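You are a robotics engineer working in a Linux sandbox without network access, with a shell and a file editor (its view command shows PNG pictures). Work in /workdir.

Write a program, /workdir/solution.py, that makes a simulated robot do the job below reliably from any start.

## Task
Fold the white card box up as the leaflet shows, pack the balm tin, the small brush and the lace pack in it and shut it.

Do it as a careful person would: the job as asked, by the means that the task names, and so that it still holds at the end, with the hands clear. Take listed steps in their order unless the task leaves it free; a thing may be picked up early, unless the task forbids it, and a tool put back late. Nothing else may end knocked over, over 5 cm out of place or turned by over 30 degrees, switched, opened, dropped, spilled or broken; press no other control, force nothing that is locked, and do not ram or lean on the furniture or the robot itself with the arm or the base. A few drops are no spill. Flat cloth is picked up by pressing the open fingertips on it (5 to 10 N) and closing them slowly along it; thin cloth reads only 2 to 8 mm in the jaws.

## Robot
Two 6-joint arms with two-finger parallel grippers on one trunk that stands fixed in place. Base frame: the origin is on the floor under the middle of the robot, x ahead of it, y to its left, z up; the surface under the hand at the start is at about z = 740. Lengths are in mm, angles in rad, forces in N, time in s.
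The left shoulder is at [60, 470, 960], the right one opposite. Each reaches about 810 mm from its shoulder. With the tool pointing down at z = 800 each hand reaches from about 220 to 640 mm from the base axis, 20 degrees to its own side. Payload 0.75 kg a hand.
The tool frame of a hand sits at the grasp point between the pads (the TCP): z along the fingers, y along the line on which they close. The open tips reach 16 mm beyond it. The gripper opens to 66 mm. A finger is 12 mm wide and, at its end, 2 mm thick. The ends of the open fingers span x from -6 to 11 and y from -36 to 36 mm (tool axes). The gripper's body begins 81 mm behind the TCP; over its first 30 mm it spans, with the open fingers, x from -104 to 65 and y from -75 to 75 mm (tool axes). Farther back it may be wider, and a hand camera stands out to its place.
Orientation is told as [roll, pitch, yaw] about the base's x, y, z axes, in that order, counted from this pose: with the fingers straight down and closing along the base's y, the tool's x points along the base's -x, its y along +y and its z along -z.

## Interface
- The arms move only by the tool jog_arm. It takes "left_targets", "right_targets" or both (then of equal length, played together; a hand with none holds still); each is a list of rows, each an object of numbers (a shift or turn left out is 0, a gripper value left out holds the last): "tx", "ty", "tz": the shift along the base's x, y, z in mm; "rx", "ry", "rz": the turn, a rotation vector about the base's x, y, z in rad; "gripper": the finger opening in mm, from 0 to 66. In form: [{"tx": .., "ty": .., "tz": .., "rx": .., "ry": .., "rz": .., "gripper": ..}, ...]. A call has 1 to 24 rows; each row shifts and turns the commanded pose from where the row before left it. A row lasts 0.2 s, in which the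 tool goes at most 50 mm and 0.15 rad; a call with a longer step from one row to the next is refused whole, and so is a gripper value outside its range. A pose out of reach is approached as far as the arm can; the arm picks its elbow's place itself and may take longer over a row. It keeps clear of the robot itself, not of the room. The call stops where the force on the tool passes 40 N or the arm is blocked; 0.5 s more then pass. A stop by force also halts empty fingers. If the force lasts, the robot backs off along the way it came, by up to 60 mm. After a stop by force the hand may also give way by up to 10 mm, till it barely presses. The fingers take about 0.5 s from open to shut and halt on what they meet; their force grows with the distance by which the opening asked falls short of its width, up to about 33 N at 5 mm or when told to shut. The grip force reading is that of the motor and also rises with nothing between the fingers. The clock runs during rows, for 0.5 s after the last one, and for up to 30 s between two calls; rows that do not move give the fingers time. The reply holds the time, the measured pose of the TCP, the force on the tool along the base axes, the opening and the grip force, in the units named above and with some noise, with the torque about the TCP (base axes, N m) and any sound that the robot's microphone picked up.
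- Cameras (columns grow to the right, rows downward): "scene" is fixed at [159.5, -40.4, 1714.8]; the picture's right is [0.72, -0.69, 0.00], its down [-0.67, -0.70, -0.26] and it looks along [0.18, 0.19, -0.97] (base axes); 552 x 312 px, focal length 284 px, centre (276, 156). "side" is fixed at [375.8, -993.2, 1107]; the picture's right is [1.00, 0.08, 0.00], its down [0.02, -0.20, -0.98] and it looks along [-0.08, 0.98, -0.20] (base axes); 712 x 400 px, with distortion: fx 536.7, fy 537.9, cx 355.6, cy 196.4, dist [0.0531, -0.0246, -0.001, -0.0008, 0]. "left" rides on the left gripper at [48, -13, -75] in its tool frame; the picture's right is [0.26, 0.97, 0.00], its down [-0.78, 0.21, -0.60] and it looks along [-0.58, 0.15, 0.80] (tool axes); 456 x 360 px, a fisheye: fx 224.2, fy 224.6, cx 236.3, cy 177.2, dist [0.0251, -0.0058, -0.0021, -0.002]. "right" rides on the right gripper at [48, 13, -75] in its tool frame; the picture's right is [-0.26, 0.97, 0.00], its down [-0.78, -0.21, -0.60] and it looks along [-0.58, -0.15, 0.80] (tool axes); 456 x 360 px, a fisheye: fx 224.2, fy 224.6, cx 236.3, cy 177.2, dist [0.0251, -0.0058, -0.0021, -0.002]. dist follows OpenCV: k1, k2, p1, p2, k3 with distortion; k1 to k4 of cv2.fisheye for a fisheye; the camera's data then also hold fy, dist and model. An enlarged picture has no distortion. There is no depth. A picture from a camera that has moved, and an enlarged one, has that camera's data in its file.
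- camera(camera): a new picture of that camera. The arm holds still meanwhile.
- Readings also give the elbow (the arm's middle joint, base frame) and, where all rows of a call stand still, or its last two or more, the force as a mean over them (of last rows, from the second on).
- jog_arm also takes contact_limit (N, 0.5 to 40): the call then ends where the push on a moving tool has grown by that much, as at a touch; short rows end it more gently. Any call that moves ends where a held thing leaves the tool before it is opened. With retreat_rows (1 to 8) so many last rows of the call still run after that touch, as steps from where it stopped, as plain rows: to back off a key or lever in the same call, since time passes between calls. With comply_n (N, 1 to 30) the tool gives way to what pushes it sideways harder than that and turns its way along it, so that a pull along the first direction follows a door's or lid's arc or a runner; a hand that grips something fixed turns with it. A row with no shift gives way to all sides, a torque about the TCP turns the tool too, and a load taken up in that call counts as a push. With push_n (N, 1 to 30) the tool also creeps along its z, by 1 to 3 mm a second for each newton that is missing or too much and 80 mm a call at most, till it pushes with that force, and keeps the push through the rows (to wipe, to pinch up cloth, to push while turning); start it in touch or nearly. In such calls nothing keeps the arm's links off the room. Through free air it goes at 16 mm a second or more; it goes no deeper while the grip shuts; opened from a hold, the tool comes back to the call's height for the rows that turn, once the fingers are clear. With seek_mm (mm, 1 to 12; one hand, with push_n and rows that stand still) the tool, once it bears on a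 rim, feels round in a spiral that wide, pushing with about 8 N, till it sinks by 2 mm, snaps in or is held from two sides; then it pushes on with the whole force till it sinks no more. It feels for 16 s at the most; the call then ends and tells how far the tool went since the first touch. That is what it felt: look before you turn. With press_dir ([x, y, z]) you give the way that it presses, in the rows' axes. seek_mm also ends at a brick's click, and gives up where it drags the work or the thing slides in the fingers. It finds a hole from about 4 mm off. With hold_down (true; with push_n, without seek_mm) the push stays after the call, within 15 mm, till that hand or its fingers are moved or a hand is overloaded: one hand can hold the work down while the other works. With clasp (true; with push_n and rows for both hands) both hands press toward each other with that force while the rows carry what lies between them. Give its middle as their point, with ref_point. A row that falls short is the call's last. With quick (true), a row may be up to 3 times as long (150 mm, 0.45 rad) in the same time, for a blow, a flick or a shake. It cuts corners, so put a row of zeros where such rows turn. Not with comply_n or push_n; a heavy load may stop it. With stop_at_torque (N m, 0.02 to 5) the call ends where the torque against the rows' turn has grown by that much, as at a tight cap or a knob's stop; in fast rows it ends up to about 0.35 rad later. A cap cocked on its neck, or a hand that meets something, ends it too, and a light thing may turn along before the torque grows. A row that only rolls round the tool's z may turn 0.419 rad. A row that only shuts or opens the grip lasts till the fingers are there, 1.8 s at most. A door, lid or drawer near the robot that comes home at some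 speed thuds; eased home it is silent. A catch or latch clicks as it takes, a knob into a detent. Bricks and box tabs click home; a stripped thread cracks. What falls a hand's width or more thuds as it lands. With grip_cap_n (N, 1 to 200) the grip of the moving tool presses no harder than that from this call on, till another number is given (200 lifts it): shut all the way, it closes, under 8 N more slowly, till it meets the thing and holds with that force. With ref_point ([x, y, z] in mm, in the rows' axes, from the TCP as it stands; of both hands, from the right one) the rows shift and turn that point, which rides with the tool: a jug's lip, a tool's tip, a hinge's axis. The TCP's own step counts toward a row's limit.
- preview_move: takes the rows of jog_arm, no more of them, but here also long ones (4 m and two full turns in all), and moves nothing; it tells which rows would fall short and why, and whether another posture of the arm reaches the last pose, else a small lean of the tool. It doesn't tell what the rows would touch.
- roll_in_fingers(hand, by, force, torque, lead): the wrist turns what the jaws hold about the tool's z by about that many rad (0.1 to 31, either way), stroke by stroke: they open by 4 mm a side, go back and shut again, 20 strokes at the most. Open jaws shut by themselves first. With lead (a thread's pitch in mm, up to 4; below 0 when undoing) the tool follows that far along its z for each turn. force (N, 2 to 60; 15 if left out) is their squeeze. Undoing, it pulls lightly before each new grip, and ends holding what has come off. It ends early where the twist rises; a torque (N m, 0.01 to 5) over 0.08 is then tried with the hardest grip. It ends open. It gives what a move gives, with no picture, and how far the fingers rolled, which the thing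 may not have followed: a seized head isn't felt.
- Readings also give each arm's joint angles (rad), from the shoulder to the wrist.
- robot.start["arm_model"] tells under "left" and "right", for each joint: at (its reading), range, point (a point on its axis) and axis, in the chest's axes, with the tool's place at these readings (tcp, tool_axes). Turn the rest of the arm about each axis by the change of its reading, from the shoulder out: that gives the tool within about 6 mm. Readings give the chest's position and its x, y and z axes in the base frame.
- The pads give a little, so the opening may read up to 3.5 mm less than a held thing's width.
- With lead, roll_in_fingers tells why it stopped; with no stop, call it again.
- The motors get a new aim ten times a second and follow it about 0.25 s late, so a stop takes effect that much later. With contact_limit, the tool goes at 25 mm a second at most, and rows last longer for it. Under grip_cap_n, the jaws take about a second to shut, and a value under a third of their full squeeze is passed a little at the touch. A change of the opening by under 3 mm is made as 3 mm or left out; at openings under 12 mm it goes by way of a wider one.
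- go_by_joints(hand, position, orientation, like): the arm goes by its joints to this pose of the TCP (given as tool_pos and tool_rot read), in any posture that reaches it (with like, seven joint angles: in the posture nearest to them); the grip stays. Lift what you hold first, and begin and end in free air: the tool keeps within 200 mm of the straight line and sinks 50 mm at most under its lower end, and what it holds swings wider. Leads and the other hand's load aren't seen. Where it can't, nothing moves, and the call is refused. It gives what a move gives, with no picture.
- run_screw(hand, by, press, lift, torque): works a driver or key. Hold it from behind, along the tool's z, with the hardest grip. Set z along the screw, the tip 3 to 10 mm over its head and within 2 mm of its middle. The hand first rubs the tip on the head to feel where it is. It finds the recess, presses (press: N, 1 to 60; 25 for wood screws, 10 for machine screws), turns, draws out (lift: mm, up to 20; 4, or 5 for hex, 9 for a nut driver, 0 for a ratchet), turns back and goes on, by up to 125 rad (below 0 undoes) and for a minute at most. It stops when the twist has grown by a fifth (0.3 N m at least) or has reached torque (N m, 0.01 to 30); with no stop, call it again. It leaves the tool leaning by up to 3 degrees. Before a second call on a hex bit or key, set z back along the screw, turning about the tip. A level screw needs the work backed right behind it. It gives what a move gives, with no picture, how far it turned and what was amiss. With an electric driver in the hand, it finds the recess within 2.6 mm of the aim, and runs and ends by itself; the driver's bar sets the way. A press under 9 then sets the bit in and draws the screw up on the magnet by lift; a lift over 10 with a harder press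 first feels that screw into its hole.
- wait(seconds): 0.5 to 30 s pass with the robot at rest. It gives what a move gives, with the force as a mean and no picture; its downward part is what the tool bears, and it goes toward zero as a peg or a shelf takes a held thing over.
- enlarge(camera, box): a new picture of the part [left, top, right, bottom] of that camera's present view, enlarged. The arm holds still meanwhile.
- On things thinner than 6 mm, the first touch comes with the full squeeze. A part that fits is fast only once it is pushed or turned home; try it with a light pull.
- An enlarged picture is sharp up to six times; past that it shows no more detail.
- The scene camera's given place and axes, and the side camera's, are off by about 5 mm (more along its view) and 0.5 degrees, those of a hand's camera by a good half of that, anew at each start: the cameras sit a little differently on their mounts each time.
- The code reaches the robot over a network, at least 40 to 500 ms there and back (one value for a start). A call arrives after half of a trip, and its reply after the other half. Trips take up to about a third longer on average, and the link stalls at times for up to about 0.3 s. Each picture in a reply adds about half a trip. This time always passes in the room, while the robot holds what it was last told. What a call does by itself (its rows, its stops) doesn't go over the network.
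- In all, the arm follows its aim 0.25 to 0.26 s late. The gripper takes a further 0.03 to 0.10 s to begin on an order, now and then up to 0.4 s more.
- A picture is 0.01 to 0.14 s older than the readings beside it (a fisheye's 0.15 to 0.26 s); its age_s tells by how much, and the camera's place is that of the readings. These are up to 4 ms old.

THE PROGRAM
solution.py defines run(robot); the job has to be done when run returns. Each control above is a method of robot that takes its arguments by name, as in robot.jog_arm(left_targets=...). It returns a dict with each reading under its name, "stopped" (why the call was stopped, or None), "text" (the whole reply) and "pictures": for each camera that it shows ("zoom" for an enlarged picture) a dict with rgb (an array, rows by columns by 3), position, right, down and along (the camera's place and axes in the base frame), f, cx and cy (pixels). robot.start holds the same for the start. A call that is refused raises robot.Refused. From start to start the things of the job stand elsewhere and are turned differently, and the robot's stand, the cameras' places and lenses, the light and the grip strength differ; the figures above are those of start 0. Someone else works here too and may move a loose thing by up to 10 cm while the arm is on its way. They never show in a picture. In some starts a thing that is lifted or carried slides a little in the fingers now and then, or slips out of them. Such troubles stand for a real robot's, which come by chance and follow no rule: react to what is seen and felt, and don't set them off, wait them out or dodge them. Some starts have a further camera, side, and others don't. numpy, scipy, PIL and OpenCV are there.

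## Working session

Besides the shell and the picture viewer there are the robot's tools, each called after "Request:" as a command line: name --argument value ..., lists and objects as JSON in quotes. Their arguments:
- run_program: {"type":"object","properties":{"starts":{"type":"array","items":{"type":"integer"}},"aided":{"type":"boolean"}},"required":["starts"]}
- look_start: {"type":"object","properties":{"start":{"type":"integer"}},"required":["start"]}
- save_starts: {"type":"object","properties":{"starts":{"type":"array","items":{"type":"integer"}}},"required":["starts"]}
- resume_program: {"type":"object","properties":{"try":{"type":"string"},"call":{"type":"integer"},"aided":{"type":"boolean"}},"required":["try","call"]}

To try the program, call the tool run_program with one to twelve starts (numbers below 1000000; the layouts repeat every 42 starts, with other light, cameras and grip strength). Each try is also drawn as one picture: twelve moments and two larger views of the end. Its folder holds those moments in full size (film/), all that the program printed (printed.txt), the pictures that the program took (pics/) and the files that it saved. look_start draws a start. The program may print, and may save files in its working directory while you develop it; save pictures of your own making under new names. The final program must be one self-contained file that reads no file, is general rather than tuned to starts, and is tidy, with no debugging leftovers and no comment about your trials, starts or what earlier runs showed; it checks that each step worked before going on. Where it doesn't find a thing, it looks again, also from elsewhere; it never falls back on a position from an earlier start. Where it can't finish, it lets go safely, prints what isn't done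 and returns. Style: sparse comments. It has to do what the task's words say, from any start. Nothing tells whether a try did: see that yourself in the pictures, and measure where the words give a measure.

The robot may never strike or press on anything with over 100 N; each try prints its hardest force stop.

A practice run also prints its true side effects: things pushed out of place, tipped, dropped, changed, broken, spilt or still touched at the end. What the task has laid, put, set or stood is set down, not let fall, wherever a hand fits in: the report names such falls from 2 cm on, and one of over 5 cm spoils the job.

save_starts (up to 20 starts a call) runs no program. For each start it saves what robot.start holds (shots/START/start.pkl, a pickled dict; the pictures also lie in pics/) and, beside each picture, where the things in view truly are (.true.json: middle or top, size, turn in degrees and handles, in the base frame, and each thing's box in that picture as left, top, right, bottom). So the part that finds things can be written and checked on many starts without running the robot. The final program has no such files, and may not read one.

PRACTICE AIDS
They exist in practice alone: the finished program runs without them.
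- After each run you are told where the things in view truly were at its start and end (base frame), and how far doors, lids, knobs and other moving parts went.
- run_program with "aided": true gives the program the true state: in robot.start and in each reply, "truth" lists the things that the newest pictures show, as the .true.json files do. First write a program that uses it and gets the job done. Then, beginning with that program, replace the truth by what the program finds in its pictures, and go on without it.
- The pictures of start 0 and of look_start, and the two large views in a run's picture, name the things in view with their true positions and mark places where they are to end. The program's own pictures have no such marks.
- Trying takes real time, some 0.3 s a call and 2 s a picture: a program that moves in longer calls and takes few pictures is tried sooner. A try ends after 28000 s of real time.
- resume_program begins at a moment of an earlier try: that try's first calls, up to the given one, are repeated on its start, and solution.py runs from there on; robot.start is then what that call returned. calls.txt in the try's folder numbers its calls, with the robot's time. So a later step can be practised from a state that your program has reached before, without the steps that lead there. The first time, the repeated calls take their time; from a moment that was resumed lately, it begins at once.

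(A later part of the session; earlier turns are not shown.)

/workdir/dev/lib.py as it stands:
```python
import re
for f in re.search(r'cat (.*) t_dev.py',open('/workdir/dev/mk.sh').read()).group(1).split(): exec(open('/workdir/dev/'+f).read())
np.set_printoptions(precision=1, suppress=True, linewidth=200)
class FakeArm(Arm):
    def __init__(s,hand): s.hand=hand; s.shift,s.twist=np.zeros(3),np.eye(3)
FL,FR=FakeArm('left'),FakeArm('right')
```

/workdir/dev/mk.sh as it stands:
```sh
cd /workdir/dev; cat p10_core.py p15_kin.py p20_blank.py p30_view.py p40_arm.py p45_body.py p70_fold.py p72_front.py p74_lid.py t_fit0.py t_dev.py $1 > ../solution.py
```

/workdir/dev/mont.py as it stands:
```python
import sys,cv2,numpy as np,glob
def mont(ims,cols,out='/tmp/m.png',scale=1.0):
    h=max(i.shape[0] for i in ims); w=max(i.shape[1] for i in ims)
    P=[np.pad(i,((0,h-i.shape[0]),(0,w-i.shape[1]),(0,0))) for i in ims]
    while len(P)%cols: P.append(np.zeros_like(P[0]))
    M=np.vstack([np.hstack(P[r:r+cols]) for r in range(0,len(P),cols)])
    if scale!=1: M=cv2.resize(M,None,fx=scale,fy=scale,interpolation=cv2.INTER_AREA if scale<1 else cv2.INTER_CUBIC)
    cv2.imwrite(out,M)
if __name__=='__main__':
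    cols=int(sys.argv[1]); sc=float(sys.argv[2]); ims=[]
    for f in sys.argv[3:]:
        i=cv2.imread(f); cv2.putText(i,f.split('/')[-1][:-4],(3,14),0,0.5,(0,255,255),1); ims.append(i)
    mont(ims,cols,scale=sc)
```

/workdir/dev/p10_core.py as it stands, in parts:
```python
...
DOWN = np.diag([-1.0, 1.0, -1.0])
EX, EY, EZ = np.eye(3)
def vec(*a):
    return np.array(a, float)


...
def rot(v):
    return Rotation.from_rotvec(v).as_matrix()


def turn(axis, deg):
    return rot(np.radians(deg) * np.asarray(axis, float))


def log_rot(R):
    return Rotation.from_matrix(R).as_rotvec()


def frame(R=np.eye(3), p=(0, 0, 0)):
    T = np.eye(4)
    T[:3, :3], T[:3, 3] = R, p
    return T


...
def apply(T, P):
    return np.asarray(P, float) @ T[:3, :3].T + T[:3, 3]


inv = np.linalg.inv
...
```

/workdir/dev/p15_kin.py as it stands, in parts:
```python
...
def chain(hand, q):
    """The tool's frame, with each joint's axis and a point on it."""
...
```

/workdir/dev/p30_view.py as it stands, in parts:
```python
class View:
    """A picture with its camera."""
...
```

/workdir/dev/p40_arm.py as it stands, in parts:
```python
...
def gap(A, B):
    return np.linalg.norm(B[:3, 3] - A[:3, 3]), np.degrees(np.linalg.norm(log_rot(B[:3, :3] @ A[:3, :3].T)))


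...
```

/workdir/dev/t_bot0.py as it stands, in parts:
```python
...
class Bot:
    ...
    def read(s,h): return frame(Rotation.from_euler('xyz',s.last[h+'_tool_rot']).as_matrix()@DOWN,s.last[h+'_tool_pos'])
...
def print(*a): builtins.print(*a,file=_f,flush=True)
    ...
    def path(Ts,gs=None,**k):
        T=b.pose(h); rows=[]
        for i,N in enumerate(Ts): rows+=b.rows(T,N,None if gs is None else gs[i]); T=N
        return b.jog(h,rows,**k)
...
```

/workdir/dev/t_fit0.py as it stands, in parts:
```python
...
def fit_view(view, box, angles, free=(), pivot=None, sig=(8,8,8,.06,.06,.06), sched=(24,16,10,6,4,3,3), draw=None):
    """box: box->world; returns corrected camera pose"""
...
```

```bash
cd /workdir/dev; cat > d10.py <<'E'
exec(open('lib.py').read())
import pickle,os
from scipy.optimize import least_squares
def tool(r): return frame(Rotation.from_euler('xyz',r['left_tool_rot']).as_matrix()@DOWN,r['left_tool_pos'])
for s in (12,17,9):
    if not os.path.exists(f'/tmp/sys{s}.pkl'):
        L=pickle.load(open(f'/workdir/runs/045_start{s}/log.pkl','rb')); D=[]
        for i,(n,r) in enumerate(L):
            if n!='camera': continue
            p=L[i-1][1]; v=View(r['pictures']['left']); B=r['true']['pose']; T=tool(p)
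            cam,a,q=fit_view(v,B,{},(),pivot=T[:3,3],sig=(12,12,12,.08,.08,.08),sched=(40,30,24,16,10,6,4,3,3))
            qs=[np.array(L[j][1]['left_joint angles'])[[0,1,3,4,5,6]] for j in range(i) if 'left_joint angles' in L[j][1]]
            D.append(dict(T=T,given=v.pose,cam=cam,q=qs[-1],hist=qs,n=q['n'],inl=q['inl'],cov=q['cov'],B=B))
        pickle.dump(D,open(f'/tmp/sys{s}.pkl','wb'))
    D=[d for d in pickle.load(open(f'/tmp/sys{s}.pkl','rb')) if d['inl']>0.88*d['n'] and d['n']>150]
    def grav(q):
        T,ax,pt=chain('left',q); out=[]
        for c,upto in ((apply(T,vec(0,0,-130)),6),((pt[2]+pt[4])/2,3)):
            out.append([ax[i]@np.cross(c-pt[i],-EZ)/1000*(i<upto) for i in range(6)])
        out.append([ax[i]@np.cross(T[:3,0],-EZ)*0.02 for i in range(6)])
        return np.array(out)
    for d in D:
        b=np.zeros(6); pos=d['hist'][0].copy()
        for q in d['hist'][1:]: b=np.clip(b+(q-pos)/0.01,-1,1); pos=q
        d['b']=b; d['g']=grav(d['q'])
    def res(x,mode,raw=False):
        out=[]
        for d in D:
            dq=x[:6]*0.01
            if 'g' in mode: dq=dq+0.01*x[15:21]*d['g'][0]+0.01*x[21:27]*d['g'][1]
            if 's' in mode: dq=dq+0.01*x[27:33]*np.tanh(30*(d['g'][0]+d['g'][1]))
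            if 'b' in mode: dq=dq+0.01*x[33:39]*d['b']
            Tt=chain('left',d['q']+dq)[0]@inv(chain('left',d['q'])[0])@d['T']
            cam=Tt@frame(rot(x[9:12]*.01),x[6:9])@inv(d['T'])@d['given']
            B=frame(turn(EZ,x[14]),(*(d['B'][:2,3]+x[12:14]),741.5))@frame(d['B'][:3,:3])
            meas=B@inv(d['B'])@d['cam']; E=meas@inv(cam); tip=apply(Tt,16*EZ)
            out.append(np.r_[apply(E,tip)-tip,np.degrees(log_rot(E[:3,:3]))])
        out=np.array(out)
        if raw: return out
        return np.r_[(out/[.5,.5,.5,.15,.15,.15]).ravel(),x/np.r_[[6]*6,3,3,3,.4,.4,.4,.3,.3,.3,[10]*24]]
    print('start',s,len(D),'raw',res(np.zeros(39),'',1).std(0),'chain vs read',np.array([gap(chain('left',d['q'])[0],d['T']) for d in D]).max(0))
    for mode in ('','g','s','b','gsb'):
        x=least_squares(res,np.zeros(39),args=(mode,),loss='soft_l1',f_scale=2).x
        print(' ',mode,'rms',res(x,mode,1).std(0).round(2).tolist(),'dq',x[:6]*.573,'mount',x[6:9],*[(k,(x[a:a+6]*.573).round(1).tolist()) for k,a in (('g',15),('g',21),('s',27),('b',33)) if k in mode])
E
python3 d10.py
```

```text
start 12 24 raw [3.5 4.8 2.2 1.2 1.  0.7] chain vs read [1.  0.2]
   rms [0.9, 0.49, 0.85, 0.17, 0.24, 0.19] dq [ 1.8 -0.4  0.9 -4.  -3.   2.6] mount [-1.7 -0.2 -1.1]
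  g rms [0.83, 0.6, 0.74, 0.17, 0.23, 0.19] dq [ 1.9 -1.3  1.4 -4.  -3.   2.7] mount [-1.7 -0.2 -0.4] ('g', [-0.0, 1.3, -1.2, 3.5, 0.5, 0.0]) ('g', [0.0, 0.7, -0.4, 0.0, 0.0, 0.0])
  s rms [0.91, 0.52, 0.85, 0.15, 0.25, 0.19] dq [ 1.8 -0.1  0.2 -4.  -3.   2.6] mount [-1.7 -0.2 -1.2] ('s', [-0.0, -0.3, 0.7, 0.0, -0.2, 0.0])
  b rms [0.9, 0.49, 0.83, 0.17, 0.24, 0.19] dq [ 1.8 -0.4  0.9 -4.  -3.   2.6] mount [-1.7 -0.3 -1.1] ('b', [0.0, 0.0, -0.0, 0.0, 0.0, 0.0])
  gsb rms [0.79, 0.6, 0.74, 0.18, 0.22, 0.2] dq [ 1.9 -0.4  0.4 -4.  -2.9  2.7] mount [-1.8 -0.2  0. ] ('g', [-0.0, 1.9, -1.0, -0.2, 0.1, 0.0]) ('g', [0.0, 0.6, -1.2, 0.0, -0.0, -0.0]) ('s', [-0.0, -1.2, 1.2, 0.3, 0.0, 0.0]) ('b', [0.0, 0.0, -0.0, 0.1, 0.0, 0.0])
start 17 23 raw [5.  6.  4.  0.6 0.6 0.6] chain vs read [1.  0.2]
   rms [0.63, 1.01, 0.6, 0.27, 0.18, 0.17] dq [ 2.4 -0.1  0.3 -6.1 -1.5 -1.6] mount [ 0.2 -0.5  2.6]
  g rms [0.64, 0.91, 0.62, 0.28, 0.16, 0.17] dq [ 2.5 -0.1  0.  -6.1 -1.5 -1.7] mount [ 0.1 -0.5  3.1] ('g', [0.0, -2.4, 3.3, 3.9, 1.4, 0.0]) ('g', [-0.0, 3.3, -3.6, 0.0, 0.0, 0.0])
  s rms [0.6, 0.99, 0.62, 0.27, 0.18, 0.17] dq [ 2.5 -0.   0.1 -6.1 -1.5 -1.6] mount [ 0.2 -0.5  2.9] ('s', [-0.0, -0.1, 0.2, 0.2, 0.1, 0.0])
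  b rms [0.58, 1.01, 0.6, 0.26, 0.18, 0.18] dq [ 2.5 -0.1  0.3 -6.1 -1.5 -1.6] mount [ 0.1 -0.6  2.6] ('b', [-0.0, 0.0, -0.0, -0.0, 0.1, -0.0])
  gsb rms [0.57, 0.9, 0.65, 0.28, 0.16, 0.18] dq [ 2.5 -0.  -0.  -6.1 -1.5 -1.7] mount [ 0.1 -0.6  3. ] ('g', [-0.0, -2.2, 3.4, 0.3, 0.1, -0.0]) ('g', [0.0, 3.1, -3.5, -0.0, -0.0, -0.0]) ('s', [0.0, -0.1, -0.0, 0.2, 0.1, -0.0]) ('b', [-0.0, -0.0, 0.0, -0.0, 0.0, -0.0])
start 9 23 raw [2.4 2.7 1.6 0.5 0.5 0.4] chain vs read [1.2 0.3]
   rms [0.61, 0.46, 0.34, 0.09, 0.13, 0.08] dq [ 0.6  0.3 -0.4 -1.8  0.8 -2.9] mount [-2.4  0.6  1.6]
  g rms [0.61, 0.44, 0.3, 0.09, 0.13, 0.08] dq [ 0.6  0.2 -0.4 -1.8  0.8 -2.9] mount [-2.4  0.6  1.8] ('g', [-0.0, -0.9, 1.1, 0.6, 0.1, 0.0]) ('g', [-0.0, 1.5, -1.2, 0.0, 0.0, 0.0])
  s rms [0.61, 0.46, 0.34, 0.09, 0.13, 0.08] dq [ 0.6  0.1 -0.1 -1.8  0.8 -2.9] mount [-2.4  0.6  1.7] ('s', [-0.0, 0.2, -0.3, 0.0, 0.0, 0.0])
  b rms [0.6, 0.44, 0.33, 0.09, 0.14, 0.07] dq [ 0.6  0.3 -0.3 -1.8  0.8 -2.9] mount [-2.4  0.6  1.7] ('b', [-0.0, 0.0, -0.0, -0.0, -0.0, -0.0])
  gsb rms [0.59, 0.43, 0.3, 0.09, 0.14, 0.07] dq [ 0.6  0.1 -0.1 -1.8  0.8 -2.8] mount [-2.4  0.6  1.8] ('g', [-0.0, -0.9, 0.9, -0.3, 0.3, -0.0]) ('g', [-0.0, 1.4, -0.9, -0.0, 0.0, 0.0]) ('s', [0.0, 0.2, -0.3, 0.0, -0.0, -0.0]) ('b', [0.0, 0.0, -0.0, -0.0, -0.0, -0.0])
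```

```bash
cd /workdir/dev; cat > d11.py <<'E'
import pickle,glob,cv2,numpy as np
from mont import mont
ims=[]
for run,pick in (('032',(2,5)),('035',(3,8)),('040',(1,)),('041',(5,9,-2)),('042',(-2,))):
    L=pickle.load(open(glob.glob(f'/workdir/runs/{run}*')[0]+'/log.pkl','rb')); C=[r for n,r in L if n=='camera']
    for k in pick:
        p=list(C[k]['pictures'].values())[0]; ims.append(np.ascontiguousarray(p['rgb'][:,:,::-1]))
mont(ims,3)
E
python3 d11.py
```

```text
Traceback (most recent call last):
  File "/workdir/dev/d11.py", line 7, in <module>
    p=list(C[k]['pictures'].values())[0]; ims.append(np.ascontiguousarray(p['rgb'][:,:,::-1]))
           ~^^^
IndexError: list index out of range
```

```bash
cd /workdir/dev; ls -la; wc -l p*.py t_*.py lib.py; cat mk.sh last.sh; cat p10_core.py p15_kin.py p20_blank.py p30_view.py
```

```text
total 328
drwxr-xr-x 2 agent agent  4096 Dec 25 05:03 .
drwxr-xr-x 7 agent agent  4096 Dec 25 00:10 ..
-rw-r--r-- 1 agent agent  1875 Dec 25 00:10 base0.py
-rw-r--r-- 1 agent agent   891 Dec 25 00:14 d1.py
-rw-r--r-- 1 agent agent  2825 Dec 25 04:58 d10.py
-rw-r--r-- 1 agent agent   399 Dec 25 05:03 d11.py
-rw-r--r-- 1 agent agent   992 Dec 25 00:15 d2.py
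-rw-r--r-- 1 agent agent   482 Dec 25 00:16 d3.py
-rw-r--r-- 1 agent agent   636 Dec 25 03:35 d4.py
-rw-r--r-- 1 agent agent   763 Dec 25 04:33 d5.py
-rw-r--r-- 1 agent agent   805 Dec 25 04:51 d6.py
-rw-r--r-- 1 agent agent  1499 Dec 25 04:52 d7.py
-rw-r--r-- 1 agent agent  3340 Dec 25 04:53 d8.py
-rw-r--r-- 1 agent agent  3382 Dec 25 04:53 d9.py
-rw-r--r-- 1 agent agent   393 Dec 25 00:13 d_col.py
-rw-r--r-- 1 agent agent  1269 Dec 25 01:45 d_grip.py
-rw-r--r-- 1 agent agent  1399 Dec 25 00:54 d_lay.py
-rw-r--r-- 1 agent agent   717 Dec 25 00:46 d_sys.py
-rw-r--r-- 1 agent agent  1058 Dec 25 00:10 e1.py
-rw-r--r-- 1 agent agent   823 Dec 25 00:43 e10.py
-rw-r--r-- 1 agent agent  1303 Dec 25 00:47 e11.py
-rw-r--r-- 1 agent agent   230 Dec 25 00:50 e12.py
-rw-r--r-- 1 agent agent   125 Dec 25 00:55 e13.py
-rw-r--r-- 1 agent agent   740 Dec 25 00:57 e14.py
-rw-r--r-- 1 agent agent   697 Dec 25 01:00 e15.py
-rw-r--r-- 1 agent agent   283 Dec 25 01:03 e16.py
-rw-r--r-- 1 agent agent   327 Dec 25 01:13 e17.py
-rw-r--r-- 1 agent agent   345 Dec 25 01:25 e18.py
-rw-r--r-- 1 agent agent   313 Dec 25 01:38 e19.py
-rw-r--r-- 1 agent agent   718 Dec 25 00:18 e2.py
-rw-r--r-- 1 agent agent  1231 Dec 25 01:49 e20.py
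-rw-r--r-- 1 agent agent   583 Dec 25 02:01 e21.py
-rw-r--r-- 1 agent agent   509 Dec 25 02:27 e22.py
-rw-r--r-- 1 agent agent   571 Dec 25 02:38 e23.py
-rw-r--r-- 1 agent agent   179 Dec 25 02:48 e24.py
-rw-r--r-- 1 agent agent   527 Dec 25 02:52 e25.py
-rw-r--r-- 1 agent agent   368 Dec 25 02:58 e26.py
-rw-r--r-- 1 agent agent  1119 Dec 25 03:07 e27.py
-rw-r--r-- 1 agent agent   559 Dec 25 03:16 e28.py
-rw-r--r-- 1 agent agent   716 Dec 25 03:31 e29.py
-rw-r--r-- 1 agent agent  1064 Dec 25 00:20 e3.py
-rw-r--r-- 1 agent agent   966 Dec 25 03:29 e30.py
-rw-r--r-- 1 agent agent   995 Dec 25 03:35 e31.py
-rw-r--r-- 1 agent agent   550 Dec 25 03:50 e32.py
-rw-r--r-- 1 agent agent   817 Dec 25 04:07 e33.py
-rw-r--r-- 1 agent agent  2776 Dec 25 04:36 e34.py
-rw-r--r-- 1 agent agent  2116 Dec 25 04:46 e35.py
-rw-r--r-- 1 agent agent   610 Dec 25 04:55 e36.py
-rw-r--r-- 1 agent agent   746 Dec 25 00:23 e4.py
-rw-r--r-- 1 agent agent  1068 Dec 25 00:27 e5.py
-rw-r--r-- 1 agent agent  1886 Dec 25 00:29 e6.py
-rw-r--r-- 1 agent agent  1635 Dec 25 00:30 e7.py
-rw-r--r-- 1 agent agent  1605 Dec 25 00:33 e8.py
-rw-r--r-- 1 agent agent   468 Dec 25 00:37 e9.py
-rw-r--r-- 1 agent agent    32 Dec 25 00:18 last.sh
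-rw-r--r-- 1 agent agent   339 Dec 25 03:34 lib.py
-rw-r--r-- 1 agent agent   167 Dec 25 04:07 mk.sh
-rw-r--r-- 1 agent agent   109 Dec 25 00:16 mk0.sh
-rw-r--r-- 1 agent agent   725 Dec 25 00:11 mont.py
-rw-r--r-- 1 agent agent   801 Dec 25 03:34 p10_core.py
-rw-r--r-- 1 agent agent  2022 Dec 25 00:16 p15_kin.py
-rw-r--r-- 1 agent agent  4415 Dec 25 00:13 p20_blank.py
-rw-r--r-- 1 agent agent  2167 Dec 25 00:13 p30_view.py
-rw-r--r-- 1 agent agent  6246 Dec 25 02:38 p40_arm.py
-rw-r--r-- 1 agent agent   899 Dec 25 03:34 p45_body.py
-rw-r--r-- 1 agent agent  6543 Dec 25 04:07 p70_fold.py
-rw-r--r-- 1 agent agent  3125 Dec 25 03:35 p72_front.py
-rw-r--r-- 1 agent agent  4764 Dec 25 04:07 p74_lid.py
-rw-r--r-- 1 agent agent   878 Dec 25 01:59 pl.py
-rw-r--r-- 1 agent agent   674 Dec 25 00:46 plot.py
-rw-r--r-- 1 agent agent  1043 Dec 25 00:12 rect.py
-rw-r--r-- 1 agent agent   534 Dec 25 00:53 show.py
-rw-r--r-- 1 agent agent 10658 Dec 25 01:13 t_bot0.py
-rw-r--r-- 1 agent agent  3993 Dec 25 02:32 t_dev.py
-rw-r--r-- 1 agent agent  4334 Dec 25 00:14 t_fit0.py
   51 p10_core.py
   44 p15_kin.py
  102 p20_blank.py
   51 p30_view.py
  147 p40_arm.py
   23 p45_body.py
  138 p70_fold.py
   70 p72_front.py
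  101 p74_lid.py
   11 pl.py
    8 plot.py
  167 t_bot0.py
   49 t_dev.py
   77 t_fit0.py
    6 lib.py
 1045 total
cd /workdir/dev; cat p10_core.py p15_kin.py p20_blank.py p30_view.py p40_arm.py p45_body.py p70_fold.py p72_front.py p74_lid.py t_fit0.py t_dev.py $1 > ../solution.py
ls -d /workdir/runs/* | tail -1
import numpy as np
import cv2
from scipy.spatial import cKDTree
from scipy.spatial.transform import Rotation

TABLE = 740.0
DOWN = np.diag([-1.0, 1.0, -1.0])
EX, EY, EZ = np.eye(3)


def vec(*a):
    return np.array(a, float)


def unit(v):
    return v / np.linalg.norm(v)


def rot(v):
    return Rotation.from_rotvec(v).as_matrix()


def turn(axis, deg):
    return rot(np.radians(deg) * np.asarray(axis, float))


def log_rot(R):
    return Rotation.from_matrix(R).as_rotvec()


def frame(R=np.eye(3), p=(0, 0, 0)):
    T = np.eye(4)
    T[:3, :3], T[:3, 3] = R, p
    return T


def about(R, p):
    return frame(R, p - R @ p)


def apply(T, P):
    return np.asarray(P, float) @ T[:3, :3].T + T[:3, 3]


inv = np.linalg.inv


def yaw_of(T):
    return np.degrees(np.arctan2(T[1, 0], T[0, 0]))


SHOULDER = {"left": vec(60, 470, 960), "right": vec(60, -470, 960)}
HANDED = {"left": -1.0, "right": 1.0}
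JOINT_LOW = vec(-3.05, -1.81, 0.035, -3.05, -1.83, -3.05)
JOINT_HIGH = vec(3.05, 1.22, 3.10, 3.05, 2.19, 3.05)
UPPER_ARM, FOREARM, WRIST = vec(60, 0, 300), 300.0, 199.7
FLANGE = np.array([[0, 0, 1.0], [0, 1, 0], [-1, 0, 0]])


def chain(hand, q):
    """The tool's frame, with each joint's axis and a point on it."""
    s = HANDED[hand]
    R, p, axes, points = np.eye(3), SHOULDER[hand], [], []
    for axis, angle, link in ((s * EZ, q[0], 0 * EX), (EY, q[1], UPPER_ARM), (EY, q[2] - np.pi / 2, FOREARM * EX),
                              (s * EX, q[3], 0 * EX), (EY, q[4], WRIST * EX), (s * EX, q[5], 0 * EX)):
        axes.append(R @ axis)
        points.append(p)
        R = R @ rot(axis * angle)
        p = p + R @ link
    return frame(R @ FLANGE, p), np.array(axes), np.array(points)


def jacobian(hand, q):
    T, axes, points = chain(hand, q)
    return np.vstack([np.cross(axes, T[:3, 3] - points).T, axes.T])


def joints_for(hand, T, near=None):
    """Elbow-up joint angles for a tool frame (None if out of reach), continuous with near if given."""
    s, upper = HANDED[hand], np.linalg.norm(UPPER_ARM)
    w = T[:3, 3] - WRIST * T[:3, 2] - SHOULDER[hand]
    d = np.linalg.norm(w)
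    if not 60 < d < upper + FOREARM:
        return None
    lean = np.arctan2(np.hypot(w[0], w[1]), w[2]) - np.arccos((upper ** 2 + d * d - FOREARM ** 2) / (2 * upper * d))
    bend = np.pi - np.arccos((upper ** 2 + FOREARM ** 2 - d * d) / (2 * upper * FOREARM))
    kink = np.arctan2(UPPER_ARM[0], UPPER_ARM[2])
    q = vec(s * np.arctan2(w[1], w[0]), lean - kink, bend + kink, 0, 0, 0)
    M = (rot(s * q[0] * EZ) @ rot((q[1] + q[2] - np.pi / 2) * EY)).T @ T[:3, :3] @ FLANGE.T
    q[3:] = s * np.arctan2(M[1, 0], -M[2, 0]), np.arccos(np.clip(M[0, 0], -1, 1)), s * np.arctan2(M[0, 1], M[0, 2])
    if near is not None:
        q[3::2] += 2 * np.pi * np.round((near[3::2] - q[3::2]) / (2 * np.pi))
    return q


# The blank in its own frame: origin in the middle of the floor panel, lid toward +y, z up.
HALF = 1.5


def mirrored(half):
    return half + [(-x, y) for x, y in half[::-1]]


def blank_panels():
    """name: (parent, point on the crease, crease axis, outline)"""
    panels = {
        "floor": (None, (0, 0), (1, 0), mirrored([(91.5, -71.5), (91.5, 71.5)])),
        "front": ("floor", (0, -71.5), (-1, 0), mirrored([(93.5, -120.5), (93.5, -71.5)])),
        "top": ("front", (0, -120.5), (-1, 0), mirrored([(89.5, -127.4), (89.5, -120.5)])),
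        "inner": ("top", (0, -127.4), (-1, 0), mirrored(
            [(33, -175), (35, -177.7), (66.3, -177.7), (68.3, -175), (86.5, -175), (89.5, -127.4)])),
        "back": ("floor", (0, 71.5), (1, 0), mirrored([(92, 71.5), (92, 120.6)])),
        "lid": ("back", (0, 120.6), (1, 0), mirrored([(87.2, 120.6), (87.2, 253.6)])),
        "flap": ("lid", (0, 253.6), (1, 0), mirrored([(81.5, 253.6), (71, 294)])),
    }
    for tag, s in (("R", 1), ("L", -1)):
        def side(pts):
            return [(s * x, y) for x, y in pts[::s]]
        panels["side" + tag] = ("floor", (91.5 * s, 0), (0, -s),
                                side([(91.5, -68.2), (141, -68.2), (141, 68.2), (91.5, 68.2)]))
        panels["fear" + tag] = ("side" + tag, (0, -68.2), (-1, 0),
                                side([(95.3, -127.7), (129, -127.7), (139, -108), (139, -68.2), (95.3, -68.2)]))
        panels["bear" + tag] = ("side" + tag, (0, 68.2), (1, 0),
                                side([(95.3, 68.2), (139, 68.2), (139, 105.5), (129.5, 124), (95.3, 124)]))
        panels["wing" + tag] = ("lid", (87.2 * s, 0), (0, -s),
                                side([(87.2, 127), (96, 128.7), (103.8, 133.7), (111.4, 142), (121.3, 156.7),
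                                      (128.5, 172.4), (128.5, 231.2), (87.2, 246.6)]))
    return panels


PANELS = blank_panels()
NAMES = list(PANELS)
INDEX = {n: i for i, n in enumerate(NAMES)}
SLOTS = [[(s * x, y) for x, y in [(32, -67.3), (32, -62.8), (68.8, -62.8), (68.8, -67.3)][::s]] for s in (1, -1)]


def panel_frames(angles):
    """Flat blank coordinates to the box frame, for each panel."""
    out = {}
    for name, (parent, point, axis, _) in PANELS.items():
        out[name] = np.eye(4) if parent is None else \
            out[parent] @ about(turn((*axis, 0), angles.get(name, 0.0)), vec(*point, 0))
    return out


def carried_by(name):
    kids = [n for n in NAMES if PANELS[n][0] == name]
    return [INDEX[name]] + [i for k in kids for i in carried_by(k)]


def label_map():
    labels = np.full((1000, 600), 255, np.uint8)
    for i, outline in enumerate([PANELS[n][3] for n in NAMES]):
        cv2.fillPoly(labels, [np.round((np.array(outline) + (150, 190)) * 32).astype(np.int32)], i, shift=4)
    return labels


LABELS = label_map()


def label_at(xy):
    ij = np.round((np.nan_to_num(xy[..., :2]) + (150, 190)).clip(-1, 600) * 2).astype(int)
    return LABELS[ij[..., 1].clip(0, 999), ij[..., 0].clip(0, 599)]


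def edge_samples(step=3.5):
    """Points along the panels' edges: place, outward normal, panel, and the neighbour across a crease (or 255)."""
    rows = []
    for i, outline in [(INDEX[n], PANELS[n][3]) for n in NAMES] + [(0, s) for s in SLOTS]:
        pts = np.array(outline, float)
        for a, b in zip(pts, np.roll(pts, -1, 0)):
            length = np.linalg.norm(b - a)
            t = (b - a) / length
            count = int(round(length / step))
            for k in range(count):
                p, n = a + (k + 0.5) / count * (b - a), vec(t[1], -t[0])
                beyond = int(label_at(p + 1.1 * n))
                rows.append((*p, 0, *n, 0, i, 255 if beyond == i else beyond))
    rows = np.array(rows)
    return rows[:, :3], rows[:, 3:6], rows[:, 6].astype(int), rows[:, 7].astype(int)


EDGE_AT, EDGE_OUT, EDGE_PANEL, EDGE_NEXT = edge_samples()


def first_hit(frames, eye, points):
    """Along each ray from eye through a point: the share of that way to each panel (inf where it misses)."""
    out = np.full((len(NAMES), len(points)), np.inf)
    for i, name in enumerate(NAMES):
        back = inv(frames[name])
        e, d = apply(back, eye), (points - eye) @ back[:3, :3].T
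        t = (np.sign(e[2]) * HALF - e[2]) / np.where(abs(d[:, 2]) < 1e-9, 1e-9, d[:, 2])
        hit = (t > 0) & (label_at(e + t[:, None] * d) == i)
        out[i, hit] = t[hit]
    return out


class View:
    """A picture with its camera."""

    def __init__(self, pic):
        self.rgb = np.asarray(pic["rgb"])
        self.h, self.w = self.rgb.shape[:2]
        axes = Rotation.from_matrix(np.array([pic["right"], pic["down"], pic["along"]], float).T).as_matrix()
        self.pose = frame(axes, pic["position"])
        self.focal = vec(pic["f"], pic.get("fy", pic["f"]))
        self.centre = vec(pic["cx"], pic["cy"]) - 0.5
        self.dist = np.asarray(pic["dist"], float) if pic.get("model") == "fisheye" else None

    def pixel(self, P):
        """Camera coordinates to pixels."""
        if self.dist is None:
            return P[..., :2] / np.maximum(P[..., 2:], 1.0) * self.focal + self.centre
        r = np.maximum(np.hypot(P[..., 0], P[..., 1]), 1e-9)
        a = np.arctan2(r, P[..., 2]).clip(0, 1.4)
        bent = a * np.polyval([*self.dist[::-1], 1], a * a)
        return P[..., :2] * (bent / r)[..., None] * self.focal + self.centre

    def project(self, P):
        return self.pixel(apply(inv(self.pose), P))

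    def ray(self, uv):
        """Pixels to directions in camera coordinates."""
        m = (np.asarray(uv, float) - self.centre) / self.focal
        if self.dist is None:
            return np.concatenate([m, np.ones_like(m[..., :1])], -1)
        bent = np.maximum(np.linalg.norm(m, axis=-1), 1e-9)
        a = bent
        for _ in range(5):
            a = bent / np.polyval([*self.dist[::-1], 1], a * a)
        return np.concatenate([m * (np.sin(a) / bent)[..., None], np.cos(a)[..., None]], -1)

    def on_plane(self, uv, z):
        d = self.ray(uv) @ self.pose[:3, :3].T
        return self.pose[:3, 3] + d * ((z - self.pose[2, 3]) / d[..., 2:])

    def inside(self, uv, margin=2):
        ok = (uv >= margin).all(-1) & (uv[..., 0] < self.w - 1 - margin) & (uv[..., 1] < self.h - 1 - margin)
        if self.dist is not None:
            ok &= np.linalg.norm(uv - self.centre, axis=-1) < 236 - margin
        return ok


def sample(image, uv):
    return cv2.remap(image, uv[..., 0].astype(np.float32), uv[..., 1].astype(np.float32), cv2.INTER_LINEAR,
                     borderMode=cv2.BORDER_REPLICATE)
```

```bash
cd /workdir/dev; cat p40_arm.py p45_body.py p70_fold.py
```

```text
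TIP = 16.0


def stance(K, at, lean=0.0, pitch=0.0, side=0.0):
    """Fingertip frame, closing along K's x and leaning toward it; the point side mm along the jaws is put at at."""
    R = turn(EY, lean) @ turn(EX, pitch) @ turn(EZ, -90) @ DOWN
    return K @ frame(R, vec(*at) - side * R[:, 1])


def flipped(T, flip=True):
    return T @ frame(turn(EZ, 180)) if flip else T


def between(A, B, share):
    R = rot(share * log_rot(B[:3, :3] @ A[:3, :3].T)) @ A[:3, :3]
    return frame(R, A[:3, 3] + share * (B[:3, 3] - A[:3, 3]))


def gap(A, B):
    return np.linalg.norm(B[:3, 3] - A[:3, 3]), np.degrees(np.linalg.norm(log_rot(B[:3, :3] @ A[:3, :3].T)))


class Arm:
    """One arm. Its poses are frames midway between the fingertips, with the readings' errors taken out."""

    def __init__(self, robot, hand):
        self.robot, self.hand = robot, hand
        self.shift, self.twist, self.mount = np.zeros(3), np.eye(3), np.zeros(3)
        self.note(robot.start)

    def note(self, reply):
        def get(key):
            return np.array(reply[f"{self.hand}_{key}"], float)
        self.read = frame(Rotation.from_euler("xyz", get("tool_rot")).as_matrix() @ DOWN, get("tool_pos"))
        self.joints = get("joint angles")[[0, 1, 3, 4, 5, 6]]
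        self.force, self.torque = get("ft_force"), get("wrist_torque")
        self.width, self.squeeze = float(get("width")), float(get("grasp_force"))

    @property
    def pose(self):
        return frame(p=self.shift) @ self.read @ frame(p=TIP * EZ) @ frame(self.twist)

    def raw(self, T):
        return frame(p=-self.shift) @ T @ frame(self.twist.T) @ frame(p=-TIP * EZ)

    def solve(self, T, near=None):
        return joints_for(self.hand, self.raw(T), near)

    def send(self, rows, **options):
        for i in range(0, len(rows), 24):
            reply = self.robot.jog_arm(**{self.hand + "_targets": rows[i:i + 24]}, **options)
            self.note(reply)
            if reply["stopped"]:
                return False
        return True

    def play(self, poses, grips=None, start=None, step=40.0, swing=7.5, **options):
        """Through these poses in one go, counted from start (else from where the hand is)."""
        A, rows = self.pose if start is None else start, []
        for i, B in enumerate(poses):
            far, angle = gap(A, B)
            count = int(max(far / step, angle / swing)) + 1
            stops = [self.raw(between(A, B, k / count)) for k in range(count + 1)]
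            for P, Q in zip(stops, stops[1:]):
                move = [*(Q[:3, 3] - P[:3, 3]), *log_rot(Q[:3, :3] @ P[:3, :3].T)]
                rows.append(dict(zip(("tx", "ty", "tz", "rx", "ry", "rz"), map(float, move))))
                if grips is not None and grips[i] is not None:
                    rows[-1]["gripper"] = float(np.clip(grips[i], 0, 66))
            A = B
        return self.send(rows, **options)

    def go(self, T, grip=None, within=1.5, tries=4, **options):
        """To a pose in free air, correcting till it is there."""
        for _ in range(tries):
            if not self.play([T], [grip], **options):
                return False
            far, angle = gap(self.pose, T)
            if far < within and angle < within / 2:
                break
        return gap(self.pose, T)[0] < max(8, within)

    def nudge(self, by, grip=None, **options):
        return self.play([frame(p=by) @ self.pose], [grip], **options)

    def grip(self, width, cap=200):
        return self.send([{"gripper": float(width)}], grip_cap_n=cap)

    def tipped(self, T, span=580.0):
        """T, leant toward the shoulder about its fingertips as far as the reach asks for."""
        out = T[:3, 3] - SHOULDER[self.hand]
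        axis = unit(np.cross(out, EZ))
        for angle in range(0, 50, 2):
            leant = about(turn(axis, angle), T[:3, 3]) @ T
            if np.linalg.norm(apply(leant, -(WRIST + TIP) * EZ) - SHOULDER[self.hand]) < span:
                break
        return leant

    def strain(self, poses):
        """How awkward a run of poses is for the joints; inf if it can't be done."""
        q, worst, way = None, 0.0, 0.0
        for T in poses:
            last, q = q, self.solve(T, q)
            if q is None:
                return np.inf
            room = min((q - JOINT_LOW).min(), (JOINT_HIGH - q).min())
            if room < 0.03 or q[2] > 2.95:
                return np.inf
            worst = max(worst, 0.35 - room, 0.4 - q[4])
            way += 0 if last is None else abs(q - last).max()
        return 10 * worst + 0.3 * way

    def travel(self, T, grip=None, height=TABLE + 130):
        """Up, across by the joints' way, and down to T."""
        A = self.pose
        height = max(height, T[2, 3])
        poses = [frame(p=max(0, height - A[2, 3]) * EZ) @ A]
        top = frame(p=(height - T[2, 3]) * EZ) @ T
        start, end = self.solve(poses[0], self.joints), self.solve(top)
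        if start is not None and end is not None:
            count = int(abs(end - start).max() / 0.35) + 1
            for k in range(1, count):
                R = chain(self.hand, start + (end - start) * k / count)[0][:3, :3] @ self.twist
                poses.append(frame(R, between(poses[0], top, k / count)[:3, 3]))
        return self.play(poses + [top], [None] + [grip] * len(poses)) and self.go(T, grip, 4)

    def press(self, force, most=50.0):
        """Down in small steps till the reading has that force."""
        while self.force[2] < force and most > 0:
            step = float(np.clip((force - self.force[2]) / 4, 1.0, 3.5))
            most -= step
            if not self.send([{"tz": -step}]):
                return False
        return self.force[2] >= force

    def slide(self, T, force):
        """Along the table to T, keeping up the press."""
        for _ in range(int(gap(self.pose, T)[0] / 25 + gap(self.pose, T)[1] / 8) + 4):
            far, angle = gap(self.pose, T)
            if far < 3 and angle < 1.5:
                break
            B = between(self.pose, T, 1 / max(1, far / 25, angle / 8))
            B[2, 3] = self.pose[2, 3] + np.clip((self.force[2] - force) / 4, -2, 3)
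            if not self.play([B], step=9, swing=3):
                return False
        return True


def block(x, y, h, step=14.0):
    axes = [np.linspace(a, b, int(np.ceil((b - a) / step)) + 1) for a, b in (x, y, (-h[1], -h[0]))]
    P = np.stack(np.meshgrid(*axes), -1).reshape(-1, 3)
    return P[((P == P.min(0)) | (P == P.max(0))).any(1)]


BODY = np.vstack([block((-30, 30), (-75, 75), (97, 121)), block((-112, -30), (-24, 24), (106, 158)),
                  block((30, 68), (-36, 36), (76, 120)), block((-36, 36), (-36, 36), (121, 250), 20)])


def gripper(opening):
    """Points on the gripper's surface, in the fingertip frame."""
    h = np.arange(0, 97, 8.0)
    wide, thick = np.interp(h, (0, 62), (6, 30)), np.interp(h, (0, 62), (2, 26))
    fingers = [np.stack([a * wide, b * (opening / 2 + c * thick), -h], 1)
               for a in (-1, 0, 1) for b in (-1, 1) for c in (0, 1)]
    return np.vstack(fingers + [BODY])


def clearance(P, Q):
    return cKDTree(P).query(Q)[0].min()


# name: where along the crease the fingers work, heading toward the parent, width of the panel
CREASES = {"sideL": ((-91.5, 0), 0, 49.5), "sideR": ((91.5, 0), 180, 49.5), "inner": ((0, -123.5), 90, 51.5),
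           "front": ((0, -71.5), 90, 53.0), "flap": ((0, 253.6), -90, 40.4),
           "wingL": ((-87.2, 200), 0, 41.3), "wingR": ((87.2, 200), 180, 41.3)}


def on_panel(reach, angle):
    return vec(-reach * np.cos(np.radians(angle)), 0, reach * np.sin(np.radians(angle)))


class Folder:
    def __init__(self, arm, box):
        self.arm, self.box = arm, box

    def crease_frame(self, name):
        at, heading, _ = CREASES[name]
        return self.box.pose @ frame(turn(EZ, heading), (*at, 0))

    def angle(self, name):
        return self.box.angles[name] + (self.box.angles["top"] if name == "inner" else 0)

    def plan_hand(self, name, lean):
        """Which way round the hand works at a crease, and the pitch that keeps the wrist from lying straight."""
        K, best = self.crease_frame(name), (np.inf, False, 0)
        for flip in (False, True):
            view = (inv(self.box.pose) @ flipped(stance(K, (0, 0, 0)), flip))
            away = view[:2, 0] @ unit(vec(0, 60) - view[:2, 3])
            for pitch in (0, -0.5, 0.5):
                poses = [flipped(stance(K, (0, 0, 10), a, a * pitch), flip) for a in np.linspace(0, lean, 5)]
                best = min(best, (self.arm.strain(poses) + 0.5 * away + abs(pitch), flip, pitch))
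        return best[1:]

    def hover(self, name, flip):
        for _ in range(2):
            T = flipped(stance(self.crease_frame(name), (-18, 0, 85)), flip)
            far, angle = gap(self.arm.pose, T)
            if far > 90 or angle > 60:
                self.arm.travel(T, 66)
            else:
                self.arm.go(T, 66, 5, 2)
            self.box.look(self.arm, name)
            if gap(self.arm.pose, flipped(stance(self.crease_frame(name), (-18, 0, 85)), flip))[0] < 25:
                break

    def pinch(self, name, flip, pitch, goal, most=38.0):
        """One tip pins the parent while the hand tilts and the other finger carries the panel up and over."""
        arm, K, width, angle = self.arm, self.crease_frame(name), CREASES[name][2], self.angle(name)
        pin = min(38.0, 62.0 + on_panel(width, angle)[0], 21 + 3 * angle)
        flat = angle < 9
        lean = -3.6 if flat else 2.0

        def hand(z, a, opening):
            return flipped(stance(K, (pin, 0, z), a, max(a, 0) * pitch, opening / 2), flip)

        def opening_at(a, panel):
            across = np.radians(panel - a)
            reach = width if panel - a < 90 else pin * np.sin(np.radians(a)) / np.sin(across)
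            return pin * np.cos(np.radians(a)) + reach * np.cos(across) + 1
        arm.play([hand(on_panel(width, angle)[2] + 30, lean, 66)])
        arm.go(hand(7, lean, 66), within=1.2)
        arm.press(13 if flat else 17)
        trace("pressed", arm, name)
        planned = 66.0
        if flat:
            arm.grip(0, 10)
            planned = arm.width
            for to in (1, 7, 14, 22, 30, most):
                if arm.width < on_panel(-width, lean)[0] - 6:
                    break
                ease = np.clip((arm.force[2] - 21) / 4, -2.5, 1)
                arm.play([hand(ease, to, planned)], start=hand(0, lean, planned), swing=3.6)
                lean, planned = to, arm.width
                trace("lifted", arm, name)
        for _ in range(0 if flat else 20):
            opening, ease = arm.width, np.clip((arm.force[2] - 18) / 4, -2, 2)
            touching = arm.squeeze > 5 or opening < opening_at(lean, max(angle, lean) + 6) - 4
            sliding = opening < opening_at(lean, 55 + lean)
            to = min(most, lean + 7) if touching else lean
            asked = max(opening - 6, opening_at(most, goal))
            expected = opening - 2 if arm.squeeze > 5 and not sliding else asked
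            arm.play([hand(ease, to, expected)], [asked], start=hand(0, lean, planned), swing=3.6,
                     grip_cap_n=18 if sliding else 9)
            done = lean == most and arm.width > opening - 1.5
            lean, planned = to, expected
            trace("tilted", arm, name)
            if done:
                break
        trace("peak", arm, name)
        openings = list(np.arange(arm.width, 66, 5.0)) + [66]
        arm.play([hand(4 + min(k, 4), lean * (1 - 0.7 * k / len(openings)), w) for k, w in enumerate(openings)], openings,
                 start=hand(0, lean, planned))
        arm.play([hand(65, 0, 66)])

    def ear(self, name, goal=160.0):
        """Takes an ear between the jaws from above and rolls it round its crease."""
        arm, box = self.arm, self.box
        s, back = (1 if name[-1] == "R" else -1), (1 if name[0] == "b" else -1)

        def hand(angle, lift=0.0):
            K = box.pose @ frame(turn(EZ, s * back * angle), (s * 91.5, back * 68.2, 0))
            return flipped(stance(K, (0, back * 35, 25 + lift)), flip)
        first, costs = box.angles[name], []
        for flip in (False, True):
            costs.append(arm.strain([hand(a) for a in np.linspace(first, goal, 7)]))
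        flip = bool(np.argmin(costs))
        say(name, costs)
        arm.travel(frame(hand(first)[:3, :3], apply(box.pose, (s * 50, 90, 100))), 50)
        arm.go(hand(first, 50), within=3)
        arm.go(hand(first), within=3)
        arm.grip(0, 30)
        trace("gripped", arm, name)
        for a, b in zip(*[np.linspace(first, goal, 5)[k:] for k in (0, 1)]):
            arm.play([hand(x) for x in np.linspace(a, b, 7)[1:]])
            trace("rolled", arm, name)
        arm.play([hand(x) for x in np.linspace(goal, 88, 11)[1:]])
        arm.play([hand(88), hand(88), hand(88, 60)], [22, 22, 22])
        arm.play([frame(arm.pose[:3, :3], apply(box.pose, (s * 50, 90, 100)))])


def hold(arm, T, grip=0, force=18):
    arm.travel(frame(p=60 * EZ) @ T, grip, TABLE + 110)
    arm.go(frame(p=9 * EZ) @ T, within=4, tries=2)
    return arm.press(force)


def drag(arm, box, goal, far=8, angle=5):
    for _ in range(4):
        off = gap(box.pose, goal)
        if off[0] < far and off[1] < angle:
            break
        T = min((flipped(stance(box.pose, (0, 0, 1.5)), f) for f in (False, True)), key=lambda T: gap(arm.pose, T)[1])
        hold(arm, T, 66, 16)
        more = about(turn(EZ, np.clip(0.5 * (yaw_of(goal) - yaw_of(box.pose)), -3, 3)), goal[:3, 3])
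        arm.slide(more @ goal @ inv(box.pose) @ arm.pose, 15)
        arm.nudge(70 * EZ)
        box.look(arm, "drag")
```

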